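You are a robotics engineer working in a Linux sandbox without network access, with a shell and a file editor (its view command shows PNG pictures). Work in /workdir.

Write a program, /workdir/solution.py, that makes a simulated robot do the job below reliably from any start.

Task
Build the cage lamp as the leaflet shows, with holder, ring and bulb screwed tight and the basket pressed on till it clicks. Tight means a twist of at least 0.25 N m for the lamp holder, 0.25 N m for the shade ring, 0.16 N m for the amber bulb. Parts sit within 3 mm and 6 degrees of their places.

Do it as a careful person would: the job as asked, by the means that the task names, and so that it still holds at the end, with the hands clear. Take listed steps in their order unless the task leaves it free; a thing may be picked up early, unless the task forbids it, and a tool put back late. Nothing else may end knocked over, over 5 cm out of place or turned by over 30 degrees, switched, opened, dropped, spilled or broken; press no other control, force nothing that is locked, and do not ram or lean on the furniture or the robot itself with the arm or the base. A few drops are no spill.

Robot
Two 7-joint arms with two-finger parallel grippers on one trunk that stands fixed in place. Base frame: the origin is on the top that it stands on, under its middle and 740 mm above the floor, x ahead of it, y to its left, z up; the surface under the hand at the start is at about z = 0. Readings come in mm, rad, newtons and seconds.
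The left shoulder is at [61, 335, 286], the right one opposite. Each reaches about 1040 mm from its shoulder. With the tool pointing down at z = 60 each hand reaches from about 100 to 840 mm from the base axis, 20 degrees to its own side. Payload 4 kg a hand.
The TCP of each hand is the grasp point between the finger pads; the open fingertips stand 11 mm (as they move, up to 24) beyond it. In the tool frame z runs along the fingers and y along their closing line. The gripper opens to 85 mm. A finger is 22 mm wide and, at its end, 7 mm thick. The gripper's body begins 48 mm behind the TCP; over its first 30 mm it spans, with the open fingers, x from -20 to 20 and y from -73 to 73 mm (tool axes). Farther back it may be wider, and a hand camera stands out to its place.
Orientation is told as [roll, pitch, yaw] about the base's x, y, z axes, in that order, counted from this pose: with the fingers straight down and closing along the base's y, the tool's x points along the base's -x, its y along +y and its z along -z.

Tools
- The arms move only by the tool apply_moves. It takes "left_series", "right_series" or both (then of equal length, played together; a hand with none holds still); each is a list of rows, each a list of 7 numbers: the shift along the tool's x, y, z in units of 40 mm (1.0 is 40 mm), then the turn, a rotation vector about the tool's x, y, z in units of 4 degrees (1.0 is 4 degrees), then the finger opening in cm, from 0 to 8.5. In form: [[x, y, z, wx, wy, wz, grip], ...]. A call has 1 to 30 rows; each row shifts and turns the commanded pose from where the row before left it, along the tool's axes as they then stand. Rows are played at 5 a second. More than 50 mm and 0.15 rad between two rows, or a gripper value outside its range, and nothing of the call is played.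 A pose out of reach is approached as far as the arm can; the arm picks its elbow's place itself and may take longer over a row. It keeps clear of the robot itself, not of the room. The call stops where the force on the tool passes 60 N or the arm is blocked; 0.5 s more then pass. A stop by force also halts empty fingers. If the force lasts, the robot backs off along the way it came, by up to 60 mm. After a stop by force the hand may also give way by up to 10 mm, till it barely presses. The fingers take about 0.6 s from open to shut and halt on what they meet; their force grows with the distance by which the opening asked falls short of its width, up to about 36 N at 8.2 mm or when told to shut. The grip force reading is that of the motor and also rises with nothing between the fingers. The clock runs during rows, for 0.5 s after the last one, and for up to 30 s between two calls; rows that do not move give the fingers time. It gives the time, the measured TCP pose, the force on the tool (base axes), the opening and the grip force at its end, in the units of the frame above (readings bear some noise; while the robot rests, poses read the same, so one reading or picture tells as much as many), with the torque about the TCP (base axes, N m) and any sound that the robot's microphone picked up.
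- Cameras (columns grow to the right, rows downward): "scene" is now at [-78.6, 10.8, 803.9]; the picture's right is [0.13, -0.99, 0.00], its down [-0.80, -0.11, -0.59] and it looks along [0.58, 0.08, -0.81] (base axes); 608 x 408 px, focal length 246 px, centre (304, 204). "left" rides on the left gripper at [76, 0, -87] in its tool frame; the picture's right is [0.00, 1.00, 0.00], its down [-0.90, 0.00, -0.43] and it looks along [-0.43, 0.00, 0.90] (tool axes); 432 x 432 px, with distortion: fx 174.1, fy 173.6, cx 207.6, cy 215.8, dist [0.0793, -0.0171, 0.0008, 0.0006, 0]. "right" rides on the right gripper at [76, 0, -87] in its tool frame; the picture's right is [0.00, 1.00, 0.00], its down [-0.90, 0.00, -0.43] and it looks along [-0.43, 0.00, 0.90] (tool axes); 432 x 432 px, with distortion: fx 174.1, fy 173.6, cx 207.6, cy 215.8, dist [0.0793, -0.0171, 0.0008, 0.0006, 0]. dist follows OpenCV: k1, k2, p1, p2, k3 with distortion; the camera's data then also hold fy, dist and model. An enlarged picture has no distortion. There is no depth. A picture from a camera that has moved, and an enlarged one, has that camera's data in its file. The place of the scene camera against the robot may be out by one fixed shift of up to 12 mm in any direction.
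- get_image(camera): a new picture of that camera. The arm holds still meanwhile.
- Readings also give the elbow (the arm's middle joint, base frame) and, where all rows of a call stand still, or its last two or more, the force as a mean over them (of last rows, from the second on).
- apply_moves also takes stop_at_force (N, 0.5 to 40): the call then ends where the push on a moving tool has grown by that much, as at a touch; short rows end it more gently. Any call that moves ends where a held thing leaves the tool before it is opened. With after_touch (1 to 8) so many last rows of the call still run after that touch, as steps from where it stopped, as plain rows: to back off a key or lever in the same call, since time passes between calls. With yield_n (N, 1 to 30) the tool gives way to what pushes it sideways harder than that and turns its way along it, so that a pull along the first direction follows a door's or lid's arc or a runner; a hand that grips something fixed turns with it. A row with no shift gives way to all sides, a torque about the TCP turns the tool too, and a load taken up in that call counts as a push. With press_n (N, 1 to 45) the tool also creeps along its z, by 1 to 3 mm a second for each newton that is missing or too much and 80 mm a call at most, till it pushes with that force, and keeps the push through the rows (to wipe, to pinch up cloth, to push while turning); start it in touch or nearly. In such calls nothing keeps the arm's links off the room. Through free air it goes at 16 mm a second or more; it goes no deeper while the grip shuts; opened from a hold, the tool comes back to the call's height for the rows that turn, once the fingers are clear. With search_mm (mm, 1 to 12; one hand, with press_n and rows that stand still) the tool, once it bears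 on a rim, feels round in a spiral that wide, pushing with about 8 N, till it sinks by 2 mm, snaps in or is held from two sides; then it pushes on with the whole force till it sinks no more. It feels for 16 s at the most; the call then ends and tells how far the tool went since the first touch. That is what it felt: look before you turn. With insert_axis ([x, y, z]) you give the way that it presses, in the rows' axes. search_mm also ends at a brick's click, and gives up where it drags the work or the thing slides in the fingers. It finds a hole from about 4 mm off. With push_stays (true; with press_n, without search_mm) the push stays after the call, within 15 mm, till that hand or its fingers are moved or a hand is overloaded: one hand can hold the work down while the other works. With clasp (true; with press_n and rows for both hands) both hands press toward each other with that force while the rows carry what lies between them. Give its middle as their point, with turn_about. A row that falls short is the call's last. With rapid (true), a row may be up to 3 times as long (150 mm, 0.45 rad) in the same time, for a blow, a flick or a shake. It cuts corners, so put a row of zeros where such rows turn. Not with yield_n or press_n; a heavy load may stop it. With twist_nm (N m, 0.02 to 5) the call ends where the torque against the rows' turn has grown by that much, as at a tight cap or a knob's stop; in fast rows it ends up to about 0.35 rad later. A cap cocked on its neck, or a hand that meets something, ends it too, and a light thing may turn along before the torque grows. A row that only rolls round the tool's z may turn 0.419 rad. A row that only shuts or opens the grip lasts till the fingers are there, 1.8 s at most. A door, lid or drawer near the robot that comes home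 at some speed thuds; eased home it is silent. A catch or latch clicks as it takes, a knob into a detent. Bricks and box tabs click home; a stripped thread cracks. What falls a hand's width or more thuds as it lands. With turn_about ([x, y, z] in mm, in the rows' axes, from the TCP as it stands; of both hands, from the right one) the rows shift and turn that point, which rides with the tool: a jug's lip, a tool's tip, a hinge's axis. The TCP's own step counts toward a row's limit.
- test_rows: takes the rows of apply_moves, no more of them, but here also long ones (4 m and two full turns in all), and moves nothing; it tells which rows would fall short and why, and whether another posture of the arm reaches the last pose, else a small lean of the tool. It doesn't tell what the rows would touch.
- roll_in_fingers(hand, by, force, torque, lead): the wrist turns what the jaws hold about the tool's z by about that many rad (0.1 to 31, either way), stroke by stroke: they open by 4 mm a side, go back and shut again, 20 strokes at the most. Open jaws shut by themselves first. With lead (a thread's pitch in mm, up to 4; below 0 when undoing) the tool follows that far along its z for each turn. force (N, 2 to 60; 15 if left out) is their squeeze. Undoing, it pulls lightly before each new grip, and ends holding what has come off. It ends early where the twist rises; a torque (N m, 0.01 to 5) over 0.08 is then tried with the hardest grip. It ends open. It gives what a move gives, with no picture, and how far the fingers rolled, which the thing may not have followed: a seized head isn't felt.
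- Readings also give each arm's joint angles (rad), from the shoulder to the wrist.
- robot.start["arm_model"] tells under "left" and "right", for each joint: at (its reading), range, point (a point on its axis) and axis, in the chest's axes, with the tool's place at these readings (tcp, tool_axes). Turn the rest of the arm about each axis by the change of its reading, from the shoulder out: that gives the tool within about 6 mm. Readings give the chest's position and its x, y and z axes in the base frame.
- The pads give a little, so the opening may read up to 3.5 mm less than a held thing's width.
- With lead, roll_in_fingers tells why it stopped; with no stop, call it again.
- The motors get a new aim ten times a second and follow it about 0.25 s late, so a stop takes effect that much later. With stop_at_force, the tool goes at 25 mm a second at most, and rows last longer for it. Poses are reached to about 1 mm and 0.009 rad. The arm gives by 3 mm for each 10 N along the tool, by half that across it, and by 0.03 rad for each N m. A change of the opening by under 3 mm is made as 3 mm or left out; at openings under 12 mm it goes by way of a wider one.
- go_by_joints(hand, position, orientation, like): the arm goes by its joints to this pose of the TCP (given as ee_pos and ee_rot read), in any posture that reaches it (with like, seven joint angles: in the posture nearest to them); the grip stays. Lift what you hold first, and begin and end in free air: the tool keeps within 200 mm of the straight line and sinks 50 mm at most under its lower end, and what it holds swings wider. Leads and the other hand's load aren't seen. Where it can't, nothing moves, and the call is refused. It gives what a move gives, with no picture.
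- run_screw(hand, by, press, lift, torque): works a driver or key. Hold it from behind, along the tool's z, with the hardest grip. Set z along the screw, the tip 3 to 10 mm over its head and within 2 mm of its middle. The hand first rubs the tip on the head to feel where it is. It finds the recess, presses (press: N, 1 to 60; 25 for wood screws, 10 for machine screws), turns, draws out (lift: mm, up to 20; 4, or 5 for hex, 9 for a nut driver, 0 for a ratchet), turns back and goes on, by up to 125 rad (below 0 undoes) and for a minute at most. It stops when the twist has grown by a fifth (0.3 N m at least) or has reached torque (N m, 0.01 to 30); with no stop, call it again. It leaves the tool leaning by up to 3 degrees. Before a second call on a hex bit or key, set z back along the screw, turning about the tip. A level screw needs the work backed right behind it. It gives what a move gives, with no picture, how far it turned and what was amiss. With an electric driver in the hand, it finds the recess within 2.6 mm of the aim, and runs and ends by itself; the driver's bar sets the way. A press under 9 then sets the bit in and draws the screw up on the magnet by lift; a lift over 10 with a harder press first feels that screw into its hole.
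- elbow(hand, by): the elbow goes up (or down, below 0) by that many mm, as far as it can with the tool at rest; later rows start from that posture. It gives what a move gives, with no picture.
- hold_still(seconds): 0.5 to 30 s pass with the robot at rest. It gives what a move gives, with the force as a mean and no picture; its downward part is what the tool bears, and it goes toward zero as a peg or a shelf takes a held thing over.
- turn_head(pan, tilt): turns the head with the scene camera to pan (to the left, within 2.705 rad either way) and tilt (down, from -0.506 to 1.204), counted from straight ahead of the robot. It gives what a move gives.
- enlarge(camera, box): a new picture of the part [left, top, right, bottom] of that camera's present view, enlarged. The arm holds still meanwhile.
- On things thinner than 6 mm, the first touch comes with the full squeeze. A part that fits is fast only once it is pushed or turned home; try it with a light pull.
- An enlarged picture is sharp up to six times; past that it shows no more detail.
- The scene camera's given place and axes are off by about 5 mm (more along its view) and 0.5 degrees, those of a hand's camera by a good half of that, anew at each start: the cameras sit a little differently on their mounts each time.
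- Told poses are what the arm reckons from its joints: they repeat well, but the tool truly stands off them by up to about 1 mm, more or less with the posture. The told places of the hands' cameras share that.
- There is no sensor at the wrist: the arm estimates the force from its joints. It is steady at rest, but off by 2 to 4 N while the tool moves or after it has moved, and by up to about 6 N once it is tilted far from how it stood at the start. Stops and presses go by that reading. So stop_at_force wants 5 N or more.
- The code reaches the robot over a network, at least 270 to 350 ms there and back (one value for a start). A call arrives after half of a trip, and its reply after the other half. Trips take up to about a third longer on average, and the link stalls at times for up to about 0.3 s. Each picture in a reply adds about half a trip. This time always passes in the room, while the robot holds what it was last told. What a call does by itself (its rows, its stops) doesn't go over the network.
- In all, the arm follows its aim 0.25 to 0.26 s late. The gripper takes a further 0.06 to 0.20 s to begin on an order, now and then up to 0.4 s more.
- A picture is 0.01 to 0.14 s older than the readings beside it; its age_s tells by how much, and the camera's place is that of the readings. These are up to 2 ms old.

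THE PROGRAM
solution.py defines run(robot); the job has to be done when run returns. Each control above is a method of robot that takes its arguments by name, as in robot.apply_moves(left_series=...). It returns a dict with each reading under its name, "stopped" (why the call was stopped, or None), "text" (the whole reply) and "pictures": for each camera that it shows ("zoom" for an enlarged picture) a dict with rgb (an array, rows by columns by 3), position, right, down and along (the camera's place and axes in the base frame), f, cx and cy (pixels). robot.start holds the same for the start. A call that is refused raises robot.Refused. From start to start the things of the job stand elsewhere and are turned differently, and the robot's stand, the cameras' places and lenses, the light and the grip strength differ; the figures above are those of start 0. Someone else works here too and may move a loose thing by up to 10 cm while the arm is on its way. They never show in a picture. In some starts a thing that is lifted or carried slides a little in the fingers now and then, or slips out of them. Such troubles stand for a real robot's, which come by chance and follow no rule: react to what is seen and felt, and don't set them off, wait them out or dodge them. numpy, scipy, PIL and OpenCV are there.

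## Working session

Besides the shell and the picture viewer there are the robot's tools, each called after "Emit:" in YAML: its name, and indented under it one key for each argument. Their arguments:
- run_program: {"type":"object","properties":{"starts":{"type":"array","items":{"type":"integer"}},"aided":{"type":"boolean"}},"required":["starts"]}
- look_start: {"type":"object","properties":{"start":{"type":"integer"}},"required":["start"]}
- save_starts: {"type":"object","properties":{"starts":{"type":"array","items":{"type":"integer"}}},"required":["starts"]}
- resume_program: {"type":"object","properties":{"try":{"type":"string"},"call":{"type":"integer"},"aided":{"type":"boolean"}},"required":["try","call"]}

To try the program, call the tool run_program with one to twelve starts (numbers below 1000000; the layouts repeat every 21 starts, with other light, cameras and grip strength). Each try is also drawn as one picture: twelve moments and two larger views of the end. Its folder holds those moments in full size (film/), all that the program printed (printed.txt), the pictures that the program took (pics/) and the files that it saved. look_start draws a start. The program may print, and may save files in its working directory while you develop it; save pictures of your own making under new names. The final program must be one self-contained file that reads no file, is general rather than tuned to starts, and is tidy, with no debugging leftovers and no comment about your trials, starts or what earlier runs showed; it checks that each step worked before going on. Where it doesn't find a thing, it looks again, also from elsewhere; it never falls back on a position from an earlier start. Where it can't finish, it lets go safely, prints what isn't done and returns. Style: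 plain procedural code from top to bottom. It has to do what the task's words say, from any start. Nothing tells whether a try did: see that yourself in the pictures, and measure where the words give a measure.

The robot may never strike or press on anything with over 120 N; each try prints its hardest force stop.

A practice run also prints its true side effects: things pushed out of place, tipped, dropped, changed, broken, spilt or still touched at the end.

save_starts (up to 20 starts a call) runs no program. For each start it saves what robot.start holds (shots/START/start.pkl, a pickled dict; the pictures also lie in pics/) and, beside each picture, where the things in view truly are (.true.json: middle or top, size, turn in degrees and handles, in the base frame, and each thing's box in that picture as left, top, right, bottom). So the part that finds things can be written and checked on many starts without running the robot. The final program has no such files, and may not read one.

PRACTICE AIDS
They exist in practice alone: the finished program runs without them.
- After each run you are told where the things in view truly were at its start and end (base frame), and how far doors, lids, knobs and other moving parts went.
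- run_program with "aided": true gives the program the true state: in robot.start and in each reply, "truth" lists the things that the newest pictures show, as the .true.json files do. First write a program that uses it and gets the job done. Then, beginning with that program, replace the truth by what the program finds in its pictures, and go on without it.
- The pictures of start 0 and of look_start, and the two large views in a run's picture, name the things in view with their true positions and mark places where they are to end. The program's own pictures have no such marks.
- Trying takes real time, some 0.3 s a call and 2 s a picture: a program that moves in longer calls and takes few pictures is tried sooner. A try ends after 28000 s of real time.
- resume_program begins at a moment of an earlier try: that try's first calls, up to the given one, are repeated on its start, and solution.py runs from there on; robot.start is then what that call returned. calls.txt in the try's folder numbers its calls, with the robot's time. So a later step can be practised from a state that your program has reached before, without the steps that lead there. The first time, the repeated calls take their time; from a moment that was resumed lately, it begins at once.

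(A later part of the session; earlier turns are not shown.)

```bash
cd /workdir; cat dev/p4.py; cat dev/off.py dev/mock.py
```

```text
# ---------------------------------------------------------------- knowing where things are

def note(name, pose):
    """Keep a thing's pose, and with a board's those of the pegs or the nest on it."""
    W["poses"][name] = pose
    fittings = {"stem board": {"1 peg": 80, "2 peg": 10, "3 peg": -70}, "bulb board": {"nest": 70}}
    for fitting, x in fittings.get(name, {}).items():
        W["poses"][fitting] = place(pose, (x, -115, BOARD_TOP)), np.eye(3)


def remoteness(point):
    """How much less a find counts for lying far from the boards."""
    boards = [distance(name, pose, point) for name, pose in W["poses"].items() if kind(name) == "board"]
    return 0.4 * ramp(min(boards, default=0), 100, 400)


def find(view, name, centre, reach):
    """The likeliest place of a thing in a wide picture as (match, pose), leaving out places where it proved not to be."""
    found = [(value - remoteness(pose[0]), pose) for (value, pose), *_ in search(view, name, centre, reach, 4)
             if all(np.linalg.norm(middle(name, pose) - point) > 30 for point in W["not at"].get(name, ()))]
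    return max(found, key=lambda f: f[0], default=(0.0, None))


def survey_table():
    """Find the base, the leaflet, the boards and the parts in the head's picture."""
    view, centre = scene_view(), np.array([480.0, 0, 0])
    for name in ("lamp", "leaflet"):
        value, pose = find(view, name, centre, 560)
        if value < 0.3:
            raise Trouble(f"the {name} is not to be seen")
        note(name, nudge(view, name, pose, 8)[1])
    note("lamp", with_spokes(view, "lamp", W["poses"]["lamp"]))
    boards = [nudge(view, "board", found[0][1], 10)[1] for found in search(view, "board", centre, 560, 2)]
    for name, pose in zip(("stem board", "bulb board"), sorted(boards, key=lambda pose: pose[0][1])):
        note(name, pose)
    for name in ("crown", "basket", "holder", "bulb", "ring", "cup", "stem"):
        value, pose = find(view, name, centre, 560)
        if value > 0.3:
            note(name, pose)


def seek(name):
    """Look all over for a thing that is not where it was thought to be: from the head, then with the hands."""
    last = W["poses"].pop(name, None)
    park()
    value, pose = find(scene_view(), name, np.array([480.0, 0, 0]), 560)
    points = [np.array([x, y, 0.0]) for x in (550, 250, 800) for y in (-300, 0, 300)]
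    points.sort(key=lambda point: np.linalg.norm(point - last[0]) if last else 0)
    for point in points:
        hand, view_pose = plan_look(point, 400) if value < 0.45 else (None, None)
        if hand:
            travel(hand, view_pose)
            value, pose = find(hand_view(hand), name, point, 260)
    if value < 0.45:
        raise Trouble(f"the {name} is nowhere to be seen")
    note(name, pose)


def update_neighbours(view, name):
    """Set right the poses of the things around a part, as far as a wide picture shows them."""
    for other, pose in list(W["poses"].items()):
        if other in (name, "leaflet", "nest") or kind(other) == "peg":
            continue
        if distance(other, pose, middle(name, W["poses"][name])) > 150:
            continue
        points = place(pose, template(other, local(pose, view["eye"][0]))[0])
        if sample(view["clear"], project(view, points)).mean() > 0.5:
            value, better = nudge(view, other, pose, 10)
            if value < 0.25 and other in STEPS:
                value, better = find(view, other, pose[0], 130)
            if value > 0.4 and other != "lamp":
                note(other, better)


def locate(hand, name):
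    """Measure a loose part from where the hand is; tells whether it was there or nearby."""
    wide, centre = hand_view(hand), middle(name, W["poses"][name])
    update_neighbours(wide, name)
    finds = [found[0] for found in search(wide, name, centre, 150)]
    finds.sort(key=lambda f: 0.15 * (np.linalg.norm(middle(name, f[1]) - centre) > 30) - f[0])
    for value, pose in finds[:2]:
        if value > 0.25:
            close = hand_view(hand, middle(name, pose), W["shapes"][name]["size"] * 1.15 + 10)
            quality, pose = measure(close, name, middle(name, pose))
            if quality > 0.65:
                note(name, pose)
                return True
    return False


def lamp_view(hand, point, half):
    """A close picture in which what the hand holds is marked."""
    view = hand_view(hand, point, half)
    for loop in W["shapes"][W["held"][0]]["loops"] if W["held"] else ():
        if loop[:, 0].max() < 60:
            hide(view, rim_points(W["held"][0], compose(tool(hand), W["held"][1]), loop))
    return view


def locate_lamp(hand):
    """Measure where the lamp stands, from where the hand is; returns the picture."""
    size = W["shapes"]["lamp"]["corners"][:, 0].max() * 1.15 + 10
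    for wider in (False, True):
        pose = W["poses"]["lamp"]
        if wider:
            value, found = find(lamp_view(hand, None, 0), "lamp", pose[0], 150)
            pose = found[0] if found else pose[0], pose[1]
        view = lamp_view(hand, middle("lamp", pose), size)
        value, pose = nudge(view, "lamp", pose, 12)
        share, pose = fit(view, "lamp", pose, [3, 3, 0, 0, 0, 0], start=2.5)
        if share + 0.5 * value > 0.6:
            note("lamp", pose)
            return view
    raise Trouble("the lamp is not where it stood")


def calibrate(hand):
    """Find how the hand's camera sits on its mount, from views of the bare base from all around."""
    views = []
    for step, (x, z) in enumerate([(0, 110), (70, 200), (-50, 130)] * 2):
        bearing = np.radians(-30 - 60 * step if hand == "left" else -30 + 60 * (step + 1))
        axes = about_z(bearing) @ DOWN_TOOL
        pose = on_lamp(42)[0] - axes @ [x, 0, z], axes
        if hand_gaps(pose[0][None], axes[None], hand_points(85))[0] < 20:
            continue
        try:
            travel(hand, pose)
        except Trouble:
            continue
        if hand not in W["table"]:
            hand_view(hand)
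        view = locate_lamp(hand)
        seen = fit(view, "lamp", W["poses"]["lamp"], [3, 3, 6, 0, 0, 0], start=1.5)[1]
        views.append((view["told"], local(view["eye"], seen[0] + 42 * UP)))

    def errors(x):
        misses = [local(compose(told, (x[:3], turn(x[3:6]))), np.r_[x[6:], 42]) - point for told, point in views]
        weighed = [miss - 0.7 * (miss @ unit(point)) * unit(point) for miss, (_, point) in zip(misses, views)]
        return np.r_[np.ravel(weighed) / 0.4, x[:3] / 3, x[3:6] / 0.005]

    x = least_squares(errors, np.r_[np.zeros(6), W["poses"]["lamp"][0][:2]], loss="soft_l1", f_scale=2).x
    W["mount"][hand] = x[:3], turn(x[3:6])
    note("lamp", (np.r_[x[6:], 0], W["poses"]["lamp"][1]))


def see_in_hand(hand, name, held):
    """The pose in the hand of a part that is thought to be held like this; None if it isn't seen there."""
    now = tool(hand)
    expected = compose(now, held)
    view = hand_view(hand, middle(name, expected), W["shapes"][name]["size"] * 1.1 + 8)
    pads = place(now, UP * 15)
    spins = [turn(now[1][:, 1] * a) for a in np.radians([0, -8, 8, -16, 16, -25, 25])]
    poses = [(pads + spin @ (expected[0] - pads), spin @ expected[1]) for spin in spins]
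    shifts = grid(np.zeros(3), 18, 1.5)[:, [0, 2, 1]] @ now[1].T
    table = scores(view, name, poses, shifts) - 0.004 * np.linalg.norm(shifts, axis=1)
    results = [fit(view, name, expected, [2, 1.5, 0.7, 0.01, 0.015, 0.02 * (name == "crown")], now[1], 2.5)]
    for i in np.argsort(-table.max(1))[:3]:
        results.append(fit(view, name, (poses[i][0] + shifts[table[i].argmax()], poses[i][1]),
                           [3, 1.5, 4, 0.01, 0.1, 0.02 * (name == "crown")], now[1], 2.5))
    values = [share + 0.5 * scores(view, name, [pose], np.zeros((1, 3)))[0, 0] for share, pose in results]
    best = int(np.argmax(np.array(values) + [0.08, 0, 0, 0]))
    return compose(inverse(now), results[best][1]) if values[best] > 0.55 else None


# ---------------------------------------------------------------- handling

def take(name):
    """Look at a part, take it, and lift it gently; returns the hand."""
    shunned, seen_from = W["shunned"].setdefault(name, []), None
    for _ in range(8):
        if name not in W["poses"]:
            seek(name)
        plan = plan_take(name, shunned)
        if plan:
            hand, pose, width, held = plan
            hover = pose[0] - 90 * pose[1][:, 2], pose[1]
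            if seen_from == hand and np.linalg.norm(hover[0] - tool(hand)[0]) < 35 and angle_between(
                    hover[1], tool(hand)[1]) < 0.3:
                break
        else:
            (hand, hover), width = plan_look(middle(name, W["poses"][name]), 260 + 20 * len(shunned)), 60
            if not hand or seen_from:
                raise Trouble(f"no way was found to take the {name}")
        grip(hand, width)
        travel(hand, hover)
        seen_from = hand if locate(hand, name) else None
        if not seen_from:
            W["not at"].setdefault(name, []).append(middle(name, W["poses"][name]))
            seek(name)
    else:
        raise Trouble(f"the {name} could not be approached")
    W["not at"][name] = []
    grip(hand, width)
    line(hand, *hover)
    line(hand, pose[0] - 45 * pose[1][:, 2])
    feel(hand, pose[0])
    short = np.linalg.norm(tool(hand)[0] - pose[0])
    held = see_in_hand(hand, name, compose(inverse(tool(hand)), compose(pose, held)))
    if short > 4 or held is None:
        shunned.append(pose)
        raise Trouble(f"the fingers did not get around the {name}")
    grip(hand, 0)
    if abs(opening(hand) - GRIPS[name][0]) > 3 or opening(hand) < 1.5:
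        shunned.append(pose)
        grip(hand, width)
        raise Trouble(f"the fingers did not close on the {name} as they should")
    W["held"] = name, held
    del W["poses"][name]
    line(hand, W["aim"][hand][0] + 20 * UP, speed=14)
    line(hand, W["aim"][hand][0] + 40 * UP, speed=40)
    check_hold(hand)
    return hand


def check_hold(hand):
    """Look at how the part now sits in the fingers."""
    name, held = W["held"]
    W["held"] = name, see_in_hand(hand, name, held) or held


def let_go(hand, width):
    """Open the fingers where the part rests, and draw them back."""
    name, held = W["held"]
    W["held"], W["poses"][name] = None, compose(tool(hand), held)
    grip(hand, width)
    back_off(hand, 90)


def set_down(hand):
    """Set what the hand holds on a free place."""
    pose, width = plan_rest(hand, *W["held"])
    travel(hand, (pose[0] + 50 * UP, pose[1]))
    feel(hand, pose[0] - 12 * UP, 5)
    let_go(hand, width)


def underside(hand):
    return place(tool(hand), W["held"][1][0])[2]


def over_lamp(hand, height):
    """The tool's pose that has the held part upright over the lamp at a height, turned as little as can be."""
    name, held = W["held"]
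    now = compose(W["aim"][hand], held)
    if name in SPOKES:
        target = min(turns(name, on_lamp(height)), key=lambda pose: angle_between(pose[1], now[1]))
    else:
        target = on_lamp(height)[0], Rot.align_vectors([UP], [now[1][:, 2]])[0].as_matrix() @ now[1]
    return compose(target, inverse(held))


def put_on(hand):
    """Lower the held part onto the lamp till it rests where it should; tells whether the way it is held allows that."""
    name, held = W["held"]
    rest, top = STEPS[name][0], W["shapes"]["lamp"]["corners"][:, 1].max()
    options = rate([hand], name, [held], turns(name, on_lamp(rest)))
    if not options or not may_go_on(name, np.degrees(np.arccos(-held[1][2, 2]))):
        return False
    _, _, _, pose, W["release"] = options[0]
    travel(hand, (pose[0] + UP * (top + 35 - rest), pose[1]))
    for _ in range(4):
        check_hold(hand)
        view = locate_lamp(hand)
        if name == "crown":
            note("lamp", with_spokes(view, "lamp", W["poses"]["lamp"]))
        hover = over_lamp(hand, top + 35)
        if np.linalg.norm(hover[0] - W["aim"][hand][0]) > 15:
            travel(hand, hover)
            continue
        line(hand, *hover)
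        line(hand, over_lamp(hand, max(rest + 8, ENTRIES[name] + 4))[0], speed=40)
        feel(hand, over_lamp(hand, rest - 6)[0])
        if underside(hand) > rest + 2:
            play(hand, [W["aim"][hand]] * 2, press_n=8, search_mm=4, insert_axis=(-UP @ tool(hand)[1]).tolist())
            W["aim"][hand] = tool(hand)
            feel(hand, W["aim"][hand][0] - UP * max(underside(hand) - rest + 6, 6), 5)
        if abs(underside(hand) - rest) < 3:
            return True
        line(hand, W["aim"][hand][0] + UP * (top + 35 - underside(hand)), speed=25)
    raise Trouble(f"the {name} would not go on")


def see_on_lamp(hand, name, height):
    """The pose of a part that should be on the lamp at about a height."""
    locate_lamp(hand)
    view = hand_view(hand, middle(name, on_lamp(height)), W["shapes"][name]["size"] * 1.15 + 10)
    share, pose = max((fit(view, name, on_lamp(height + rise), [0.7, 0.7, 3, 0.03, 0.03, 0]) for rise in (0, 4, -4)),
                      key=lambda result: result[0])
    return share, pose


def roll_room(hand):
    """How far the wrist can still roll clockwise, and back."""
    axes, frame = [values[0] for values in chain(hand, joints(hand))[1::2]]
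    q = joints(hand)[6] * np.sign(axes[6] @ frame[:, 2])
    return 2.9 - q, 2.9 + q


def roll(hand, angle, sink=0.0, step=0.4, **options):
    """Roll the tool clockwise about its z while it sinks."""
    position, axes = W["aim"][hand]
    count = int(np.ceil(abs(angle) / step))
    shares = np.arange(1, count + 1) / count
    return play(hand, [(position + axes[:, 2] * sink * s, axes @ about_z(angle * s)) for s in shares], **options)


def screw(hand, name):
    pass


def press_home(hand):
    pass


def add_to_lamp(name):
    """Count a part that is in its place as a piece of the lamp."""
    lamp, part, rise = W["shapes"]["lamp"], W["shapes"][name], np.array([0, STEPS[name][1]])
    W["shapes"]["lamp"] = make_shape(lamp["outlines"] + [(material, loop + rise) for material, loop in part["outlines"]],
                                     lamp["wires"] + [wire + rise for wire in part["wires"]])
    W["poses"].pop(name, None)


def begin(robot):
    """Take in the robot's make, and take both hands up and aside."""
    start = robot.start
    W.update({"robot": robot, "now": start, "held": None, "busy": None, "poses": {}, "table": {}, "not at": {},
              "shunned": {}, "arm": {}, "aim": {}, "grip": {}, "lens": {}, "parked": {}})
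    W["shapes"] = {name: make_shape(outlines, [SPOKES[name]] if name in SPOKES else [])
                   for name, outlines in PROFILES.items()}
    W["mount"] = {camera: (np.zeros(3), np.eye(3)) for camera in HANDS + ("scene",)}
    for hand in HANDS:
        arm = {key: np.array(value, float) for key, value in start["arm_model"][hand].items()}
        W["arm"][hand] = dict(arm, axis=unit(arm["axis"]), chest=np.array(start["chest position"], float))
        W["aim"][hand], W["grip"][hand] = tool(hand), 85.0
        view = make_view(hand, start["pictures"][hand])
        W["lens"][hand] = dict(f=view["f"], centre=view["centre"], dist=start["pictures"][hand]["dist"],
                               pose=compose(inverse(tool(hand)), view["told"]))
        W["parked"][hand] = postures(hand, *[part[None] for part in parking_pose(hand)])[0][0]


def clear_view():
    for hand in HANDS:
        line(hand, np.r_[W["aim"][hand][0][:2], 390.0])
        swing(hand, W["parked"][hand], parking_pose(hand))
    call("turn_head", pan=0.0, tilt=0.95)
import pickle,glob,sys,time,json
exec(open('/workdir/dev/p1.py').read()); exec(open('/workdir/dev/p2.py').read())
def fresh():
    W.clear(); W.update(mount={c:(np.zeros(3),np.eye(3)) for c in HANDS+('scene',)},table={},poses={},shapes=SH)
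SH={n:make_shape(o,[SPOKES[n]] if n in SPOKES else []) for n,o in PROFILES.items()}
NAMES={'lamp':'lamp base','stem':'brass stem','cup':'holder cup','holder':'lamp holder','crown':'cage crown','ring':'shade ring','bulb':'amber bulb','basket':'cage basket','leaflet':'cage lamp leaflet','stem board':'lamp stem board','bulb board':'lamp bulb board'}
def tile(ims,cols,out='/tmp/m.png'):
    ims=list(ims); h=max(i.shape[0] for i in ims); w=max(i.shape[1] for i in ims)
    M=np.zeros(((len(ims)+cols-1)//cols*h,cols*w,3),np.uint8)
    for k,i in enumerate(ims): M[k//cols*h:k//cols*h+i.shape[0],k%cols*w:k%cols*w+i.shape[1]]=i
    cv2.imwrite(out,M)
def overlay(view,name,pose,im=None,col=(0,255,0)):
    if im is None: im=np.ascontiguousarray(view['rgb'][:,:,::-1]); im[view['clear']==0]+=np.uint8([40,0,0])
    if kind(name) in SH: P=outline(W['shapes'][kind(name)],local(pose,view['eye'][0]),max(1.5,5*np.linalg.norm(pose[0]-view['eye'][0])/view['f']))[0]
    else: P=template(name,None)[0]
    for u in project(view,place(pose,P)):
        if np.abs(u).max()<3000: cv2.circle(im,tuple(np.round(u*16).astype(int)),10,col,-1,cv2.LINE_AA,4)
    return im
def maps(view):
    L=view['looks']; cols=np.array([[255,0,0],[255,255,255],[0,0,255],[0,255,255],[0,90,0]],float)
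    return np.clip(np.einsum('kij,kc->ijc',L,cols),0,255).astype(np.uint8)
# kinematic dry run of the planner on the 21 layouts
exec(open('/workdir/dev/off.py').read()); exec(open('/workdir/dev/p3.py').read()); exec(open('/workdir/dev/p4.py').read())
class Rb: pass
def truth(s):
    d={}
    for c in ['scene','left','right']:
        for t in json.load(open(f'/workdir/shots/{s}/pics/000_{c}.true.json'))['things']: d[t['name']]=t
    return d
def setq(h,q):
    _,_,p,R=chain(h,q); W['now']=dict(W['now']); W['now'][h+'_joint angles']=q; W['now'][h+'_ee_pos']=p[0]; W['now'][h+'_ee_rot']=Rot.from_matrix(R[0]@DOWN_TOOL).as_euler('xyz'); W['aim'][h]=(p[0],R[0])
```

```bash
cd /workdir; cat dev/core1.py; cat dev/e2.py; cat dev/e3.py; cat tab.py; ls runs/014_start0 runs/013_start0 | head -80
```

```text
import pickle, time
import cv2
import numpy as np
from scipy.spatial.transform import Rotation as Rot

HANDS = ("left", "right")
UP = np.array([0.0, 0.0, 1.0])
DOWN_TOOL = np.diag([-1.0, 1.0, -1.0])
CAMERA_AT = np.array([76.0, 0.0, -87.0])
W = {}

def unit(v):
    v = np.asarray(v, float)
    return v / np.maximum(np.linalg.norm(v, axis=-1, keepdims=True), 1e-9)
def turn(v):
    return Rot.from_rotvec(v).as_matrix()
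def ori(roll=0,pitch=0,yaw=0): return Rot.from_euler('xyz',[roll,pitch,yaw],degrees=True).as_matrix()@DOWN_TOOL
def call(name, **args):
    reply = getattr(W["robot"], name)(**args)
    if "left_ee_pos" in reply:
        W["now"] = reply
    if 'truth' in reply: W['truth']={**W.get('truth',{}),**{t['name']:t for t in reply['truth']}}
    return reply
def tool(hand):
    now = W["now"]
    return np.array(now[hand + "_ee_pos"], float), Rot.from_euler("xyz", now[hand + "_ee_rot"]).as_matrix() @ DOWN_TOOL
def joints(hand):
    return np.array(W["now"][hand + "_joint angles"], float)
def chain(hand, q):
    arm = W["arm"][hand]
    q = np.atleast_2d(q)
    R, t = np.tile(np.eye(3), (len(q), 1, 1)), np.tile(arm["chest"], (len(q), 1))
    points, axes = np.zeros((len(q), 7, 3)), np.zeros((len(q), 7, 3))
    for j in range(7):
        points[:, j], axes[:, j] = R @ arm["point"][j] + t, R @ arm["axis"][j]
        R = R @ turn(np.outer(q[:, j] - arm["at"][j], arm["axis"][j]))
        t = points[:, j] - R @ arm["point"][j]
    return points, axes, R @ arm["tcp"] + t, R @ arm["tool_axes"].T
def ik(hand,P,Rt,q0,iters=40):
    arm=W['arm'][hand]
    q=np.array(np.broadcast_to(q0,(len(P),7)),float)
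    lo,hi=arm['range'].T
    for it in range(iters):
        pts,axs,p,R=chain(hand,q)
        e=np.hstack([(P-p)/300,Rot.from_matrix(Rt@R.transpose(0,2,1)).as_rotvec()])
        J=np.concatenate([np.cross(axs,p[:,None]-pts)/300,axs],2).transpose(0,2,1)
        Ji=J.transpose(0,2,1)@np.linalg.inv(J@J.transpose(0,2,1)+2e-3*np.eye(6))
        n=np.linalg.norm(e,axis=1,keepdims=True)
        q=np.clip(q+(Ji@(e*np.minimum(1,0.5/np.maximum(n,1e-9)))[...,None])[...,0],lo+0.05,hi-0.05)
    pts,axs,p,R=chain(hand,q)
    return q,np.linalg.norm(P-p,axis=1)+300*Rot.from_matrix(Rt@R.transpose(0,2,1)).magnitude()
def setup(robot):
    W.update(robot=robot,now=robot.start,arm={},aim={},grip={h:85. for h in HANDS},t0=time.time())
    W['truth']={t['name']:t for t in robot.start.get('truth',[])}
    for h in HANDS:
        a={k:np.array(v,float) for k,v in robot.start['arm_model'][h].items()}
        a['axis']=unit(a['axis']); a['chest']=np.array(robot.start['chest position'],float)
        W['arm'][h]=a; W['aim'][h]=tool(h)
        W['grip'][h]=85. if robot.start[h+'_gripper_force']<3 else 0.
def gbj(h,P,R):
    P=np.array(P,float)
    s=1 if h=='left' else -1
    seeds=np.array([[0,0.6,-0.3,1.4,0,1.2,a] for a in (-2,0,2)]+[joints(h)])
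    q,e=ik(h,np.tile(P,(4,1)),np.tile(R,(4,1,1)),seeds)
    k=np.argmin(e+np.abs(q-joints(h)).max(1)*0.1+(q[:,5]<0)*.5)
    if e[k]>2: print('no ik',P,e); return None
    try: r=call('go_by_joints',hand=h,position=P.tolist(),orientation=Rot.from_matrix(R@DOWN_TOOL).as_euler('xyz').tolist(),like=q[k].tolist())
    except W['robot'].Refused as x: print('refused',x); return None
    W['aim'][h]=(P,R)
    return r
def aim(h):
    p,R=tool(h); a,A=W['aim'][h]
    return (a,A) if np.linalg.norm(a-p)<1.8 and Rot.from_matrix(A@R.T).magnitude()<0.015 else (p,R)
def line(h,P,R=None,step=40,**kw):
    p0,Ra=aim(h); P=np.array(P,float)
    if R is None:R=Ra
    rv=Rot.from_matrix(Ra.T@R).as_rotvec()
    n=max(1,int(np.ceil(max(np.linalg.norm(P-p0)/step,np.linalg.norm(rv)/0.12))))
    rows=[[*((Ra@turn(rv*i/n)).T@(P-p0)/n/40),*(np.degrees(rv/n)/4),W['grip'][h]/10] for i in range(n)]
    rows=np.array(rows).tolist()
    for i in range(0,n,30):
        r=call('apply_moves',**{h+'_series':rows[i:i+30]},**kw)
        if r['stopped']: break
    W['aim'][h]=(P,R)
    return r
def grip(h,w):
    W['grip'][h]=w
    return call('apply_moves',**{h+'_series':[[0,0,0,0,0,0,w/10]]})
BASIC=('stopped','text','t','pictures','truth','chest position','chest axes','head pan, tilt')
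def say(tag,h,r):
    ex={k:v for k,v in r.items() if k not in BASIC and not k.startswith(('left_','right_')) and 'joints allow' not in k}
    print(tag,'t',r['t'],r[h+'_ee_pos'],r[h+'_ee_rot'],'F',r[h+'_wrist_force'],'M',r[h+'_moment'],'w',r[h+'_gripper_width'],r[h+'_gripper_force'],r['stopped'] or '',ex or '')
def shot(h,P,half,name=None):
    p,R=tool(h)
    C=R@np.array([[0,1,0],[-.9026,0,-.4305],[-.4305,0,.9026]]).T
    v=C.T@(np.array(P,float)-p-R@CAMERA_AT)
    c=W['robot'].start['pictures'][h] if h in W['robot'].start['pictures'] else dict(f=174.1,cx=207.6,cy=215.8)
    x=v[:2]/v[2]; r2=x@x; u=x*(1+0.0793*r2-0.0171*r2*r2)*c['f']+[c['cx'],c['cy']]
    s=min(215,max(36,half*c['f']/v[2]*(1+r2)**.5)); u=np.clip(u,s,432-s)
    z=call('enlarge',camera=h,box=[int(u[0]-s),int(u[1]-s),int(u[0]-s)+int(2*s),int(u[1]-s)+int(2*s)])['pictures']['zoom']
    z['camera']=h; z['tool']=(p,R); z['truth']=dict(W['truth']); z['width']=W['now'][h+'_gripper_width']
    if name:
        cv2.imwrite(name+'.png',z['rgb'][:,:,::-1]); pickle.dump(z,open(name+'.pkl','wb'))
    return z
def view_pose(P,az,zen,dist,below=13):
    """camera on a sphere about P; the thing lies `below` degrees from the tool's z"""
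    R=ori(0,below-zen,az)
    a=np.radians(below)
    cam=np.array(P)-R@np.array([-np.sin(a),0,np.cos(a)])*dist
    return cam-R@CAMERA_AT,R
def ext(w): return 11+np.sqrt(56.7**2-(w/2-5.5)**2)-43
def still(h,n=3,**kw):
    return call('apply_moves',**{h+'_series':[[0,0,0,0,0,0,W['grip'][h]/10]]*n},**kw)
def tru(*names):
    for n in names:
        for k,t in W['truth'].items():
            if n in k and 'board' not in k: print('   TRUE',k,t['centre'],t['yaw'],t['tilt'])
def pick_top(h,xy,tipz,w,yaw,safe=200):
    R=ori(0,0,yaw); p,_=tool(h)
    W['grip'][h]=min(85,w+20)
    if p[2]<safe-5: line(h,[p[0],p[1],safe])
    line(h,[*xy,safe],R)
    say('down',h,line(h,[*xy,tipz+ext(w)],R))
    say('grip',h,grip(h,0))
    say('lift',h,line(h,[*xy,safe],R))
def say(tag,h,r):
    ex={k:v for k,v in r.items() if k not in BASIC and not k.startswith(('left_','right_','stopped')) and 'joints allow' not in k}
    print(tag,'t',r['t'],r[h+'_ee_pos'],r[h+'_ee_rot'],'F',r[h+'_wrist_force'],'M',r[h+'_moment'],'w',r[h+'_gripper_width'],r[h+'_gripper_force'],(r['stopped'] or '')[:90],ex or '')
def spin(h,ang,step=0.41,dz=0,**kw):
    n=int(np.ceil(abs(ang)/step)); p,R=aim(h)
    r=call('apply_moves',**{h+'_series':[[0,0,dz/n/40,0,0,float(np.degrees(ang/n)/4),W['grip'][h]/10]]*n},**kw)
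    W['aim'][h]=(p+R[:,2]*dz,R@turn([0,0,ang]))
    return r
def room(h):
    q=joints(h)[6]*(1 if h=='left' else -1)
    return 3.0-q,3.0+q
import os
V={0:0,42:1,63:2,84:3}.get(int(os.getcwd().split('start')[-1]),0)
def T(n): return [t for k,t in W['truth'].items() if k.endswith(n)][0]
def C(n): return np.array(T(n)['centre'],float)
def peek(*names,pic=None,half=80,z=130):
    sc=W['robot'].start['pictures']['scene']
    v=np.array([sc['right'],sc['down'],sc['along']])@(np.array([460,22,z])-sc['position']); u=v[:2]/v[2]*sc['f']+[sc['cx'],sc['cy']]
    if pic: shot(W['eye'],[460,22,z],half,pic)
    else: call('get_image',camera=W['eye'])
    print('   TRUE',' '.join('%s %s y%d t%d'%(n,T(n)['centre'],T(n)['yaw'],T(n)['tilt']) for n in names))
def say(tag,h,r):
    ex={k:v for k,v in r.items() if k not in BASIC and not k.startswith(('left_','right_','stopped')) and 'joints allow' not in k}
    print(tag,'t',r['t'],r[h+'_ee_pos'],'yaw %.1f'%np.degrees(r[h+'_ee_rot'][2]),'F',r[h+'_wrist_force'],'Mz',r[h+'_moment'][2],'w',r[h+'_gripper_width'],r[h+'_gripper_force'],(r['stopped'] or '')[:260],ex or '')
def rows(h,rs,**kw):
    p,R=W['aim'][h]
    r=call('apply_moves',**{h+'_series':[[0,0,dz/40,0,0,float(np.degrees(a)/4),w/10] for dz,a,w in rs]},**kw)
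    W['grip'][h]=rs[-1][2]
    W['aim'][h]=(p+R[:,2]*sum(x[0] for x in rs),R@turn([0,0,sum(x[1] for x in rs)]))
    return r
def pick(h,name,dxy,tip,H,w,yaw,safe):
    for k in range(3):
        call('get_image',camera='scene')
        c=C(name); R=ori(0,0,yaw); xy=c[:2]+dxy
        gbj(h,[*xy,safe],R); W['grip'][h]=min(85,w+20)
        line(h,[*xy,9+tip+ext(w)],R); grip(h,0); r=line(h,[*xy,safe],R); say('lift '+name,h,r)
        if not r['stopped'] and r[h+'_gripper_width']>w-4: return tip+ext(w)
def put(h,name,dxy,off,z0,z1,safe):
    peek('base'); B=C('base')[:2]+dxy; R=aim(h)[1]
    gbj(h,[*B,safe],R); line(h,[*B,z0+off]); r=line(h,[*B,z1+off],stop_at_force=8); say('ins %s bottom %.1f'%(name,tool(h)[0][2]-off),h,r)
def screw(h,name,w,pitch,tip,H,push,lim):
    for k in range(14):
        grip(h,w+9); peek(name,'base','crown',pic=name+str(k))
        c=C(name); P=np.array([c[0],c[1],c[2]-H/2+tip+ext(w)])
        W['aim'][h]=tool(h); R=ori(0,0,np.degrees(W['now'][h+'_ee_rot'][2])); line(h,P,R)
        b=room(h)[1]-.1; n=int(np.ceil(b/.41)); r=rows(h,[(0,-b/n,w+9)]*n+[(0,0,0)]*3); say('grip',h,r)
        a=min(5.5,room(h)[0]-.1); n=int(np.ceil(a/.4))
        r=rows(h,[(push,0,0)]+[(pitch*a/n/6.283,a/n,0)]*n,twist_nm=lim); say('fwd%d'%k,h,r)
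        if r['stopped']:
            W['aim'][h]=tool(h); peek(name,'base')
            say(' rest',h,still(h,3))
            if room(h)[0]<1.2:
                rows(h,[(0,0,w+9)]*2+[(0,-.4,w+9)]*4+[(0,0,0)]*4); rows(h,[(push,0,0)])
            ms=[]
            for i in range(12):
                r=rows(h,[(0,np.radians(2),0)]*2); ms.append(r[h+'_moment'][2]); say('  step',h,r)
                if i%3==2: peek(name,'base','crown')
                if i==5 and abs(np.mean(ms[-3:]))<lim*.7: break
            m=r[h+'_moment'][2]
            say(' open',h,grip(h,w+9)); say(' open',h,still(h,3))
            if len(ms)>6: break
        else: rows(h,[(-push,0,0)])
    grip(h,w+20); peek(name,'base','crown',pic=name+'E')
def rif(h,name,w,pitch,tip,H,tq):
    grip(h,w+9); peek(name,'base'); c=C(name); P=np.array([c[0],c[1],c[2]-H/2+tip+ext(w)]); W['aim'][h]=tool(h); line(h,P)
    for k in range(6):
        r=call('roll_in_fingers',hand=h,by=12,force=25,torque=tq,lead=pitch); say('rif',h,r); peek(name,'base','crown',pic=name+str(k))
        if r['fingers rolled']<11.5: print(r['text'][:900]); break
    W['grip'][h]=w+20; W['aim'][h]=tool(h); grip(h,w+20)
def up(h,z):
    p,R=tool(h); W['aim'][h]=(p,R); line(h,[p[0],p[1],z])
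def run(robot):
    setup(robot); h='right'; W['eye']='left'; Z=np.zeros(2); B=C('base')[:2]
    p,R=view_pose([*B,130],-90,72,400,15)
    line('left',[450,300,300]); gbj('left',p,R)
    off=pick(h,'stem',Z,17,36,20,-60,170); put(h,'stem',Z,off,94,37,170); grip(h,40); up(h,170)
    off=pick(h,'cup',Z,4,23,52,-60,170); put(h,'cup',Z,off,94,72,170); grip(h,72); up(h,190)
    off=pick(h,'holder',Z,36,58,40,-60,200); put(h,'holder',Z,off,102,72,200)
    if V==3: rif(h,'holder',40,1,36,58,.35)
    else: screw(h,'holder',40,1,36,58,3,.25)
    up(h,230)
    a=np.radians(84-30+180); e=np.array([np.cos(a),np.sin(a)])*87.5
    off=pick(h,'crown',e,27,43,3,-36,240); put(h,'crown',e,off,145,100,240); grip(h,25); up(h,280); peek('crown','holder',pic='crown',half=110)
    gbj('left',[500,300,280],ori(0,0,-90))
    p,R=view_pose([*B,150],90,72,400,15); gbj(h,[450,-300,300],ori(0,0,0)); gbj(h,p,R)
    h='left'; W['eye']='right'
    off=pick(h,'ring',Z,5,13,54,-90,240); put(h,'ring',Z,off,145,110,240); peek('ring',pic='ringon')
    if V==3: rif(h,'ring',54,2.5,6,13,.35)
    else: screw(h,'ring',54,2.5,6,13,3,.25)
    up(h,260)
    call('get_image',camera='scene'); c=C('bulb'); y=np.radians(T('bulb')['yaw']); a=np.array([-np.sin(y),np.cos(y),0]); a*=-np.sign(a[0]); print('bulb',c,a)
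    o=c-a*49.5; o[2]=31.6; beta=np.radians(45)
    def gr(o,a,u):
        z=-(np.cos(beta)*a+np.sin(beta)*u); y=np.cross(a,u); x=np.cross(y,z)
        if x@u<0: x,y=-x,-y
        return o+a*69+z*(10-ext(45)),np.c_[x,y,z]
    P,R=gr(o,a,UP); W['grip'][h]=70
    gbj(h,P+[0,0,200],R); line(h,P-R[:,2]*60); line(h,P); say('grip',h,grip(h,0)); line(h,P+[0,0,200]); peek('base')
    Rb=R; B=C('base')[:2]
    u=unit([-.3,1,0]); P,R=gr(np.array([*B,150]),UP,u)
    if V%2: P=P+[2,-2,0]
    gbj(h,P+[0,0,50],R); line(h,P); peek('bulb',pic='bulb0',z=170)
    r=line(h,P-[0,0,45],stop_at_force=8); say('ins bulb %.1f'%(150+tool(h)[0][2]-P[2]),h,r); peek('bulb',pic='bulb1',z=170)
    grip(h,70); p,R=tool(h); W['aim'][h]=(p,R); line(h,p-R[:,2]*80); peek('bulb',pic='bulb2',z=170)
    gbj(h,[*B,310],ori(0,0,-90)); c=C('bulb'); line(h,[c[0],c[1],c[2]-49.5+60+ext(45)])
    if V==3: rif(h,'bulb',45,3.6,60,99,.24)
    else: screw(h,'bulb',45,3.6,60,99,3,.17)
    up(h,340)
    off=pick(h,'basket',Z,88,104,24,-90,370); put(h,'basket',np.array([0,0]) if V%2==0 else np.array([1.5,1.5]),off,165,135,370); peek('basket','crown',pic='basket0',half=130,z=190)
    W['aim'][h]=tool(h)
    for i in range(10):
        r=rows(h,[(1.5,0,0)]); say(' press',h,r)
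    peek('basket','crown',pic='basket1',half=130,z=190)
    grip(h,50); up(h,370); peek('basket','crown','bulb','ring','holder','base',pic='basket2',half=130,z=190)
def T(n): return [t for k,t in W['truth'].items() if k.endswith(n)][0]
def C(n): return np.array(T(n)['centre'],float)
def run(robot):
    setup(robot)
    for h,name,tip,H,w in [('right','stem',12,36,20),('right','cup',3,23,52),('right','holder',36,58,40),('left','ring',3,13,54)]:
        for k in range(3):
            call('get_image',camera=h)
            c=C(name); R=ori(0,0,-60); 
            if abs(c[2]-9-H/2)>3 or T(name)['tilt']>5: print(name,'not upright',c); break
            W['grip'][h]=w+20; gbj(h,[*c[:2],130],R); grip(h,w+20)
            z=9+tip+ext(w); line(h,[*c[:2],z],R); r=grip(h,0); out=[name,r[h+'_gripper_force']]; lost=False
            for dz in (15,35,60,100):
                r=line(h,[*c[:2],z+dz],R,step=6); call('get_image',camera=h)
                out.append('%d:%s t%d w%.1f%s'%(tool(h)[0][2]-z,(C(name)-c).astype(int).tolist(),T(name)['tilt'],r[h+'_gripper_width'],r.get('heard','')))
                if r['stopped']: out.append(r['stopped'][:18]); lost=True; W['aim'][h]=tool(h); break
            if not lost:
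                r=line(h,[*c[:2],z+15],R,step=20); r=line(h,[*c[:2],z-3],R,stop_at_force=6); out.append('down %.1f'%(tool(h)[0][2]-z))
            grip(h,w+20); p,_=tool(h); W['aim'][h]=tool(h); line(h,[*p[:2],130]); print(*out)
            if not lost: break
import json,glob
names=None
D={}
for s in list(range(23))+[42]:
    d={}
    for c in ['scene','left','right']:
        for t in json.load(open(f'shots/{s}/pics/000_{c}.true.json'))['things']:
            d[t['name']]=t
    D[s]=d
alln=sorted({n for d in D.values() for n in d})
for n in alln:
    print(n)
    for s,d in D.items():
        if n in d:
            t=d[n]; print('  ',s,t['centre'],t['size'],t['yaw'],t['tilt'],t['foot_top_z'],{k:v for k,v in t.items() if k not in('name','centre','size','yaw','tilt','foot_top_z','box')})
runs/013_start0:
calls.txt
crown0.pkl
crown0.png
crown1.pkl
crown1.png
crown2.pkl
crown2.png
crownheld.pkl
crownheld.png
film
film.png
holder1.pkl
holder1.png
holder2.pkl
holder2.png
holder3.pkl
holder3.png
holderE.pkl
holderE.png
holderS.pkl
holderS.png
holderT.pkl
holderT.png
pics
printed.txt
solution.py

runs/014_start0:
basket0.pkl
basket0.png
basket1.pkl
basket1.png
basket2.pkl
basket2.png
bulb0.pkl
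bulb0.png
bulb1.pkl
bulb1.png
bulb2.pkl
bulb2.png
bulbE.pkl
bulbE.png
calls.txt
crown.pkl
crown.png
film
film.png
holder0.pkl
holder0.png
holder1.pkl
holder1.png
holder2.pkl
holder2.png
holder3.pkl
holder3.png
holder4.pkl
holder4.png
holder5.pkl
holder5.png
holderE.pkl
holderE.png
pics
printed.txt
ring0.pkl
ring0.png
ring1.pkl
ring1.png
ring10.pkl
ring10.png
ring11.pkl
ring11.png
ring12.pkl
ring12.png
ring13.pkl
ring13.png
ring2.pkl
ring2.png
ring3.pkl
ring3.png
```

View /workdir/start0/pics/000_scene.png

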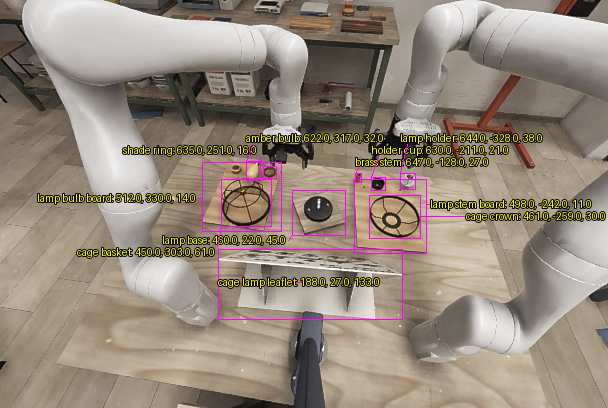

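```bash
cd /workdir; df -h . | tail -1; grep -h "heard" runs/*/printed.txt | cut -c1-260 | head -8; grep -n "bulb" runs/014_start0/printed.txt | cut -c1-250 | head -20; sed -n 1,12p runs/014_start0/calls.txt | cut -c1-200; python3 tab.py | grep -A22 -E "^(amber bulb|brass stem|lamp holder)" | cut -c1-110
```

```text
/dev/vda        252G  1.9G   80G   3% /
 open t 608.4 [719.5, 320.2, 53.3] yaw -158.1 F [-1.5, -1.8, -2.7] Mz 0.04 w 54.1 0.1  {'heard': 'thud, thud'}
 open t 609.8 [719.6, 320.2, 53.5] yaw -158.1 F [-1.5, -1.7, -2.6] Mz 0.04 w 54.1 0.1  {'heard': 'thud'}
 press t 642.6 [459.0, 29.5, 259.9] yaw -90.2 F [-6.7, 5.2, 20.8] Mz -0.07 w 23.2 36.0  {'heard': 'snap'}
 press t 875.4 [455.2, 21.2, 260.1] yaw -90.3 F [-7.5, 3.5, 18.4] Mz 0.15 w 23.1 35.5  {'heard': 'snap'}
244:bulb [622. 317.  32.] [-0.9961947   0.08715574 -0.        ]
247:   TRUE bulb [630.0, 314.0, 31.0] y-97 t90
248:ins bulb 105.0 t 546.4 [457.4, 37.6, 182.5] yaw -73.1 F [-2.7, -1.8, -2.1] Mz 0.32 w 0.0 28.5  
249:   TRUE bulb [630.0, 314.0, 31.0] y-97 t90
250:   TRUE bulb [630.0, 314.0, 31.0] y-97 t90
251:   TRUE bulb [643.0, 315.0, 31.0] y-97 t90 base [460.0, 29.0, 45.0] y39 t0 crown [459.0, 29.0, 133.0] y-150 t0
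254:   TRUE bulb [675.0, 323.0, 31.0] y-96 t90 base [460.0, 29.0, 45.0] y39 t0
259:   TRUE bulb [676.0, 319.0, 31.0] y-103 t90 base [460.0, 29.0, 45.0] y39 t0 crown [459.0, 29.0, 133.0] y-150 t0
263:   TRUE bulb [677.0, 317.0, 31.0] y-109 t90 base [460.0, 29.0, 45.0] y39 t0 crown [459.0, 29.0, 133.0] y-150 t0
266:   TRUE bulb [717.0, 321.0, 19.0] y-119 t71 base [460.0, 29.0, 45.0] y39 t0 crown [459.0, 29.0, 133.0] y-150 t0
269:   TRUE bulb [714.0, 311.0, 21.0] y162 t80 base [460.0, 29.0, 45.0] y39 t0
274:   TRUE bulb [712.0, 313.0, 21.0] y150 t80 base [460.0, 29.0, 45.0] y39 t0 crown [459.0, 29.0, 133.0] y-150 t0
278:   TRUE bulb [710.0, 313.0, 21.0] y138 t80 base [460.0, 29.0, 45.0] y39 t0 crown [459.0, 29.0, 133.0] y-150 t0
282:   TRUE bulb [710.0, 314.0, 23.0] y126 t83 base [460.0, 29.0, 45.0] y39 t0 crown [459.0, 29.0, 133.0] y-150 t0
286:   TRUE bulb [709.0, 316.0, 25.0] y113 t85 base [460.0, 29.0, 45.0] y39 t0 crown [459.0, 29.0, 133.0] y-150 t0
289:   TRUE bulb [902.0, 314.0, -717.0] y-107 t90 base [460.0, 29.0, 45.0] y39 t0 crown [459.0, 29.0, 133.0] y-150 t0
305:   TRUE basket [459.0, 29.0, 200.0] y-31 t0 crown [459.0, 29.0, 133.0] y-150 t0 bulb [902.0, 314.0, -717.0] y-107 t90 ring [460.0, 29.0, 121.0] y-130 t0 holder [460.0, 29.0, 111.0] y164 t0 base [460.0, 29.0, 45.0] y39 t0
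1 1.8 s apply_moves
2 13.4 s go_by_joints
3 13.7 s get_image
4 17.2 s go_by_joints
5 18.6 s apply_moves
6 20.0 s apply_moves
7 21.4 s apply_moves
8 21.6 s get_image
9 24.0 s go_by_joints
10 25.0 s apply_moves
11 28.4 s apply_moves
12 29.6 s apply_moves
amber bulb
   0 [622.0, 317.0, 32.0] [45.0, 45.0, 99.0] -95.0 90 [5.0, 58.0] {}
   1 [596.0, 344.0, 29.0] [45.0, 45.0, 99.0] -165.0 79 [-6.0, 65.0] {}
   2 [608.0, 289.0, 32.0] [45.0, 45.0, 99.0] -6.0 90 [9.0, 54.0] {}
   3 [516.0, 207.0, 32.0] [45.0, 45.0, 99.0] 138.0 90 [9.0, 54.0] {}
   4 [644.0, 397.0, 32.0] [45.0, 45.0, 99.0] 32.0 92 [4.0, 60.0] {}
   5 [785.0, 170.0, 32.0] [45.0, 45.0, 99.0] -159.0 90 [2.0, 61.0] {}
   6 [654.0, 271.0, 32.0] [45.0, 45.0, 99.0] 160.0 90 [9.0, 54.0] {}
   7 [850.0, 212.0, 32.0] [45.0, 45.0, 99.0] 155.0 90 [9.0, 54.0] {}
   8 [623.0, 326.0, 32.0] [45.0, 45.0, 99.0] 145.0 90 [9.0, 54.0] {}
   9 [456.0, 174.0, 22.0] [45.0, 45.0, 99.0] -47.0 90 [-4.0, 49.0] {}
   10 [896.0, 197.0, 32.0] [45.0, 45.0, 99.0] 94.0 90 [9.0, 54.0] {}
   11 [598.0, 331.0, 32.0] [45.0, 45.0, 99.0] 127.0 90 [9.0, 54.0] {}
   12 [918.0, 147.0, 22.0] [45.0, 45.0, 99.0] -144.0 90 [-4.0, 49.0] {}
   13 [648.0, 337.0, 32.0] [45.0, 45.0, 99.0] -172.0 90 [9.0, 54.0] {}
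   14 [673.0, 278.0, 32.0] [45.0, 45.0, 99.0] 58.0 90 [9.0, 54.0] {}
   15 [678.0, 212.0, 32.0] [45.0, 45.0, 99.0] -19.0 90 [9.0, 54.0] {}
   16 [435.0, 267.0, 32.0] [45.0, 45.0, 99.0] -71.0 90 [9.0, 54.0] {}
   17 [559.0, 135.0, 23.0] [45.0, 45.0, 99.0] 123.0 90 [-9.0, 54.0] {}
   18 [528.0, 143.0, 32.0] [45.0, 45.0, 99.0] 88.0 90 [9.0, 54.0] {}
   19 [614.0, 300.0, 32.0] [45.0, 45.0, 99.0] -133.0 90 [9.0, 54.0] {}
   20 [619.0, 2.0, 23.0] [45.0, 45.0, 99.0] -35.0 91 [-3.0, 48.0] {}
   21 [622.0, 317.0, 32.0] [45.0, 45.0, 99.0] -95.0 90 [5.0, 58.0] {}
--
brass stem
   0 [647.0, -128.0, 27.0] [20.0, 20.0, 36.0] 69.0 0 [9.0, 45.0] {}
   1 [515.0, -123.0, 27.0] [20.0, 20.0, 36.0] -49.0 0 [9.0, 45.0] {}
   2 [597.0, -123.0, 27.0] [20.0, 20.0, 36.0] 58.0 0 [9.0, 45.0] {}
   3 [608.0, -155.0, 27.0] [20.0, 20.0, 36.0] -150.0 0 [9.0, 45.0] {}
   4 [557.0, -93.0, 10.0] [20.0, 20.0, 36.0] -2.0 90 [-4.0, 24.0] {}
   5 [370.0, -116.0, 27.0] [20.0, 20.0, 36.0] -124.0 0 [9.0, 45.0] {}
   6 [576.0, -82.0, 10.0] [20.0, 20.0, 36.0] -1.0 90 [-4.0, 24.0] {}
   7 [507.0, -262.0, 10.0] [20.0, 20.0, 36.0] 44.0 90 [-3.0, 23.0] {}
   8 [674.0, -185.0, 27.0] [20.0, 20.0, 36.0] -41.0 0 [9.0, 45.0] {}
   9 [568.0, -167.0, 27.0] [20.0, 20.0, 36.0] -139.0 0 [9.0, 45.0] {}
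   10 [475.0, -223.0, 27.0] [20.0, 20.0, 36.0] -48.0 0 [9.0, 45.0] {}
   11 [639.0, -120.0, 27.0] [20.0, 20.0, 36.0] 34.0 0 [9.0, 45.0] {}
   12 [489.0, -152.0, 27.0] [20.0, 20.0, 36.0] -85.0 0 [9.0, 45.0] {}
   13 [429.0, -80.0, 10.0] [20.0, 20.0, 36.0] 177.0 90 [-2.0, 22.0] {}
   14 [633.0, -201.0, 27.0] [20.0, 20.0, 36.0] -154.0 0 [9.0, 45.0] {}
   15 [629.0, -276.0, 27.0] [20.0, 20.0, 36.0] -96.0 0 [9.0, 45.0] {}
   16 [701.0, -27.0, 27.0] [20.0, 20.0, 36.0] 31.0 0 [9.0, 45.0] {}
   17 [708.0, 20.0, 10.0] [20.0, 20.0, 36.0] 151.0 90 [-3.0, 22.0] {}
   18 [653.0, -261.0, 27.0] [20.0, 20.0, 36.0] -62.0 0 [9.0, 45.0] {}
   19 [654.0, -269.0, 27.0] [20.0, 20.0, 36.0] 141.0 0 [9.0, 45.0] {}
   20 [378.0, -87.0, 19.0] [20.0, 20.0, 36.0] 145.0 51 [-2.0, 40.0] {}
   21 [647.0, -128.0, 27.0] [20.0, 20.0, 36.0] 69.0 0 [9.0, 45.0] {}
--
lamp holder
   0 [644.0, -328.0, 38.0] [55.0, 55.0, 58.0] 93.0 0 [9.0, 67.0] {}
   1 [575.0, -391.0, 27.0] [55.0, 55.0, 58.0] 159.0 71 [-19.0, 73.0] {}
   2 [652.0, -411.0, 27.0] [55.0, 55.0, 58.0] 158.0 107 [-19.0, 72.0] {}
   3 [617.0, -321.0, 38.0] [55.0, 55.0, 58.0] 94.0 0 [9.0, 67.0] {}
   4 [652.0, -342.0, 38.0] [55.0, 55.0, 58.0] 127.0 0 [9.0, 67.0] {}
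   5 [455.0, -270.0, 38.0] [55.0, 55.0, 58.0] -70.0 0 [9.0, 67.0] {}
   6 [617.0, -342.0, 38.0] [55.0, 55.0, 58.0] -11.0 0 [9.0, 67.0] {}
   7 [356.0, -335.0, 38.0] [55.0, 55.0, 58.0] 155.0 0 [9.0, 67.0] {}
   8 [644.0, -332.0, 38.0] [55.0, 55.0, 58.0] -95.0 0 [9.0, 67.0] {}
   9 [635.0, -357.0, 38.0] [55.0, 55.0, 58.0] -167.0 0 [9.0, 67.0] {}
   10 [342.0, -343.0, 38.0] [55.0, 55.0, 58.0] -168.0 0 [9.0, 67.0] {}
   11 [625.0, -325.0, 38.0] [55.0, 55.0, 58.0] 119.0 0 [9.0, 67.0] {}
   12 [352.0, -281.0, 38.0] [55.0, 55.0, 58.0] -59.0 0 [9.0, 67.0] {}
   13 [638.0, -317.0, 38.0] [55.0, 55.0, 58.0] -177.0 0 [9.0, 67.0] {}
   14 [667.0, -296.0, 38.0] [55.0, 55.0, 58.0] -65.0 0 [9.0, 67.0] {}
   15 [612.0, -445.0, 38.0] [55.0, 55.0, 58.0] -23.0 0 [9.0, 67.0] {}
   16 [921.0, -156.0, 27.0] [55.0, 55.0, 58.0] 58.0 71 [-8.0, 62.0] {}
   17 [862.0, -190.0, 29.0] [55.0, 55.0, 58.0] 5.0 0 [0.0, 58.0] {}
   18 [640.0, -460.0, 38.0] [55.0, 55.0, 58.0] 140.0 0 [9.0, 67.0] {}
   19 [639.0, -198.0, 27.0] [55.0, 55.0, 58.0] 140.0 107 [-17.0, 71.0] {}
   20 [212.0, -380.0, 26.0] [55.0, 55.0, 58.0] -43.0 108 [-19.0, 72.0] {}
   21 [644.0, -328.0, 38.0] [55.0, 55.0, 58.0] 93.0 0 [9.0, 67.0] {}
```

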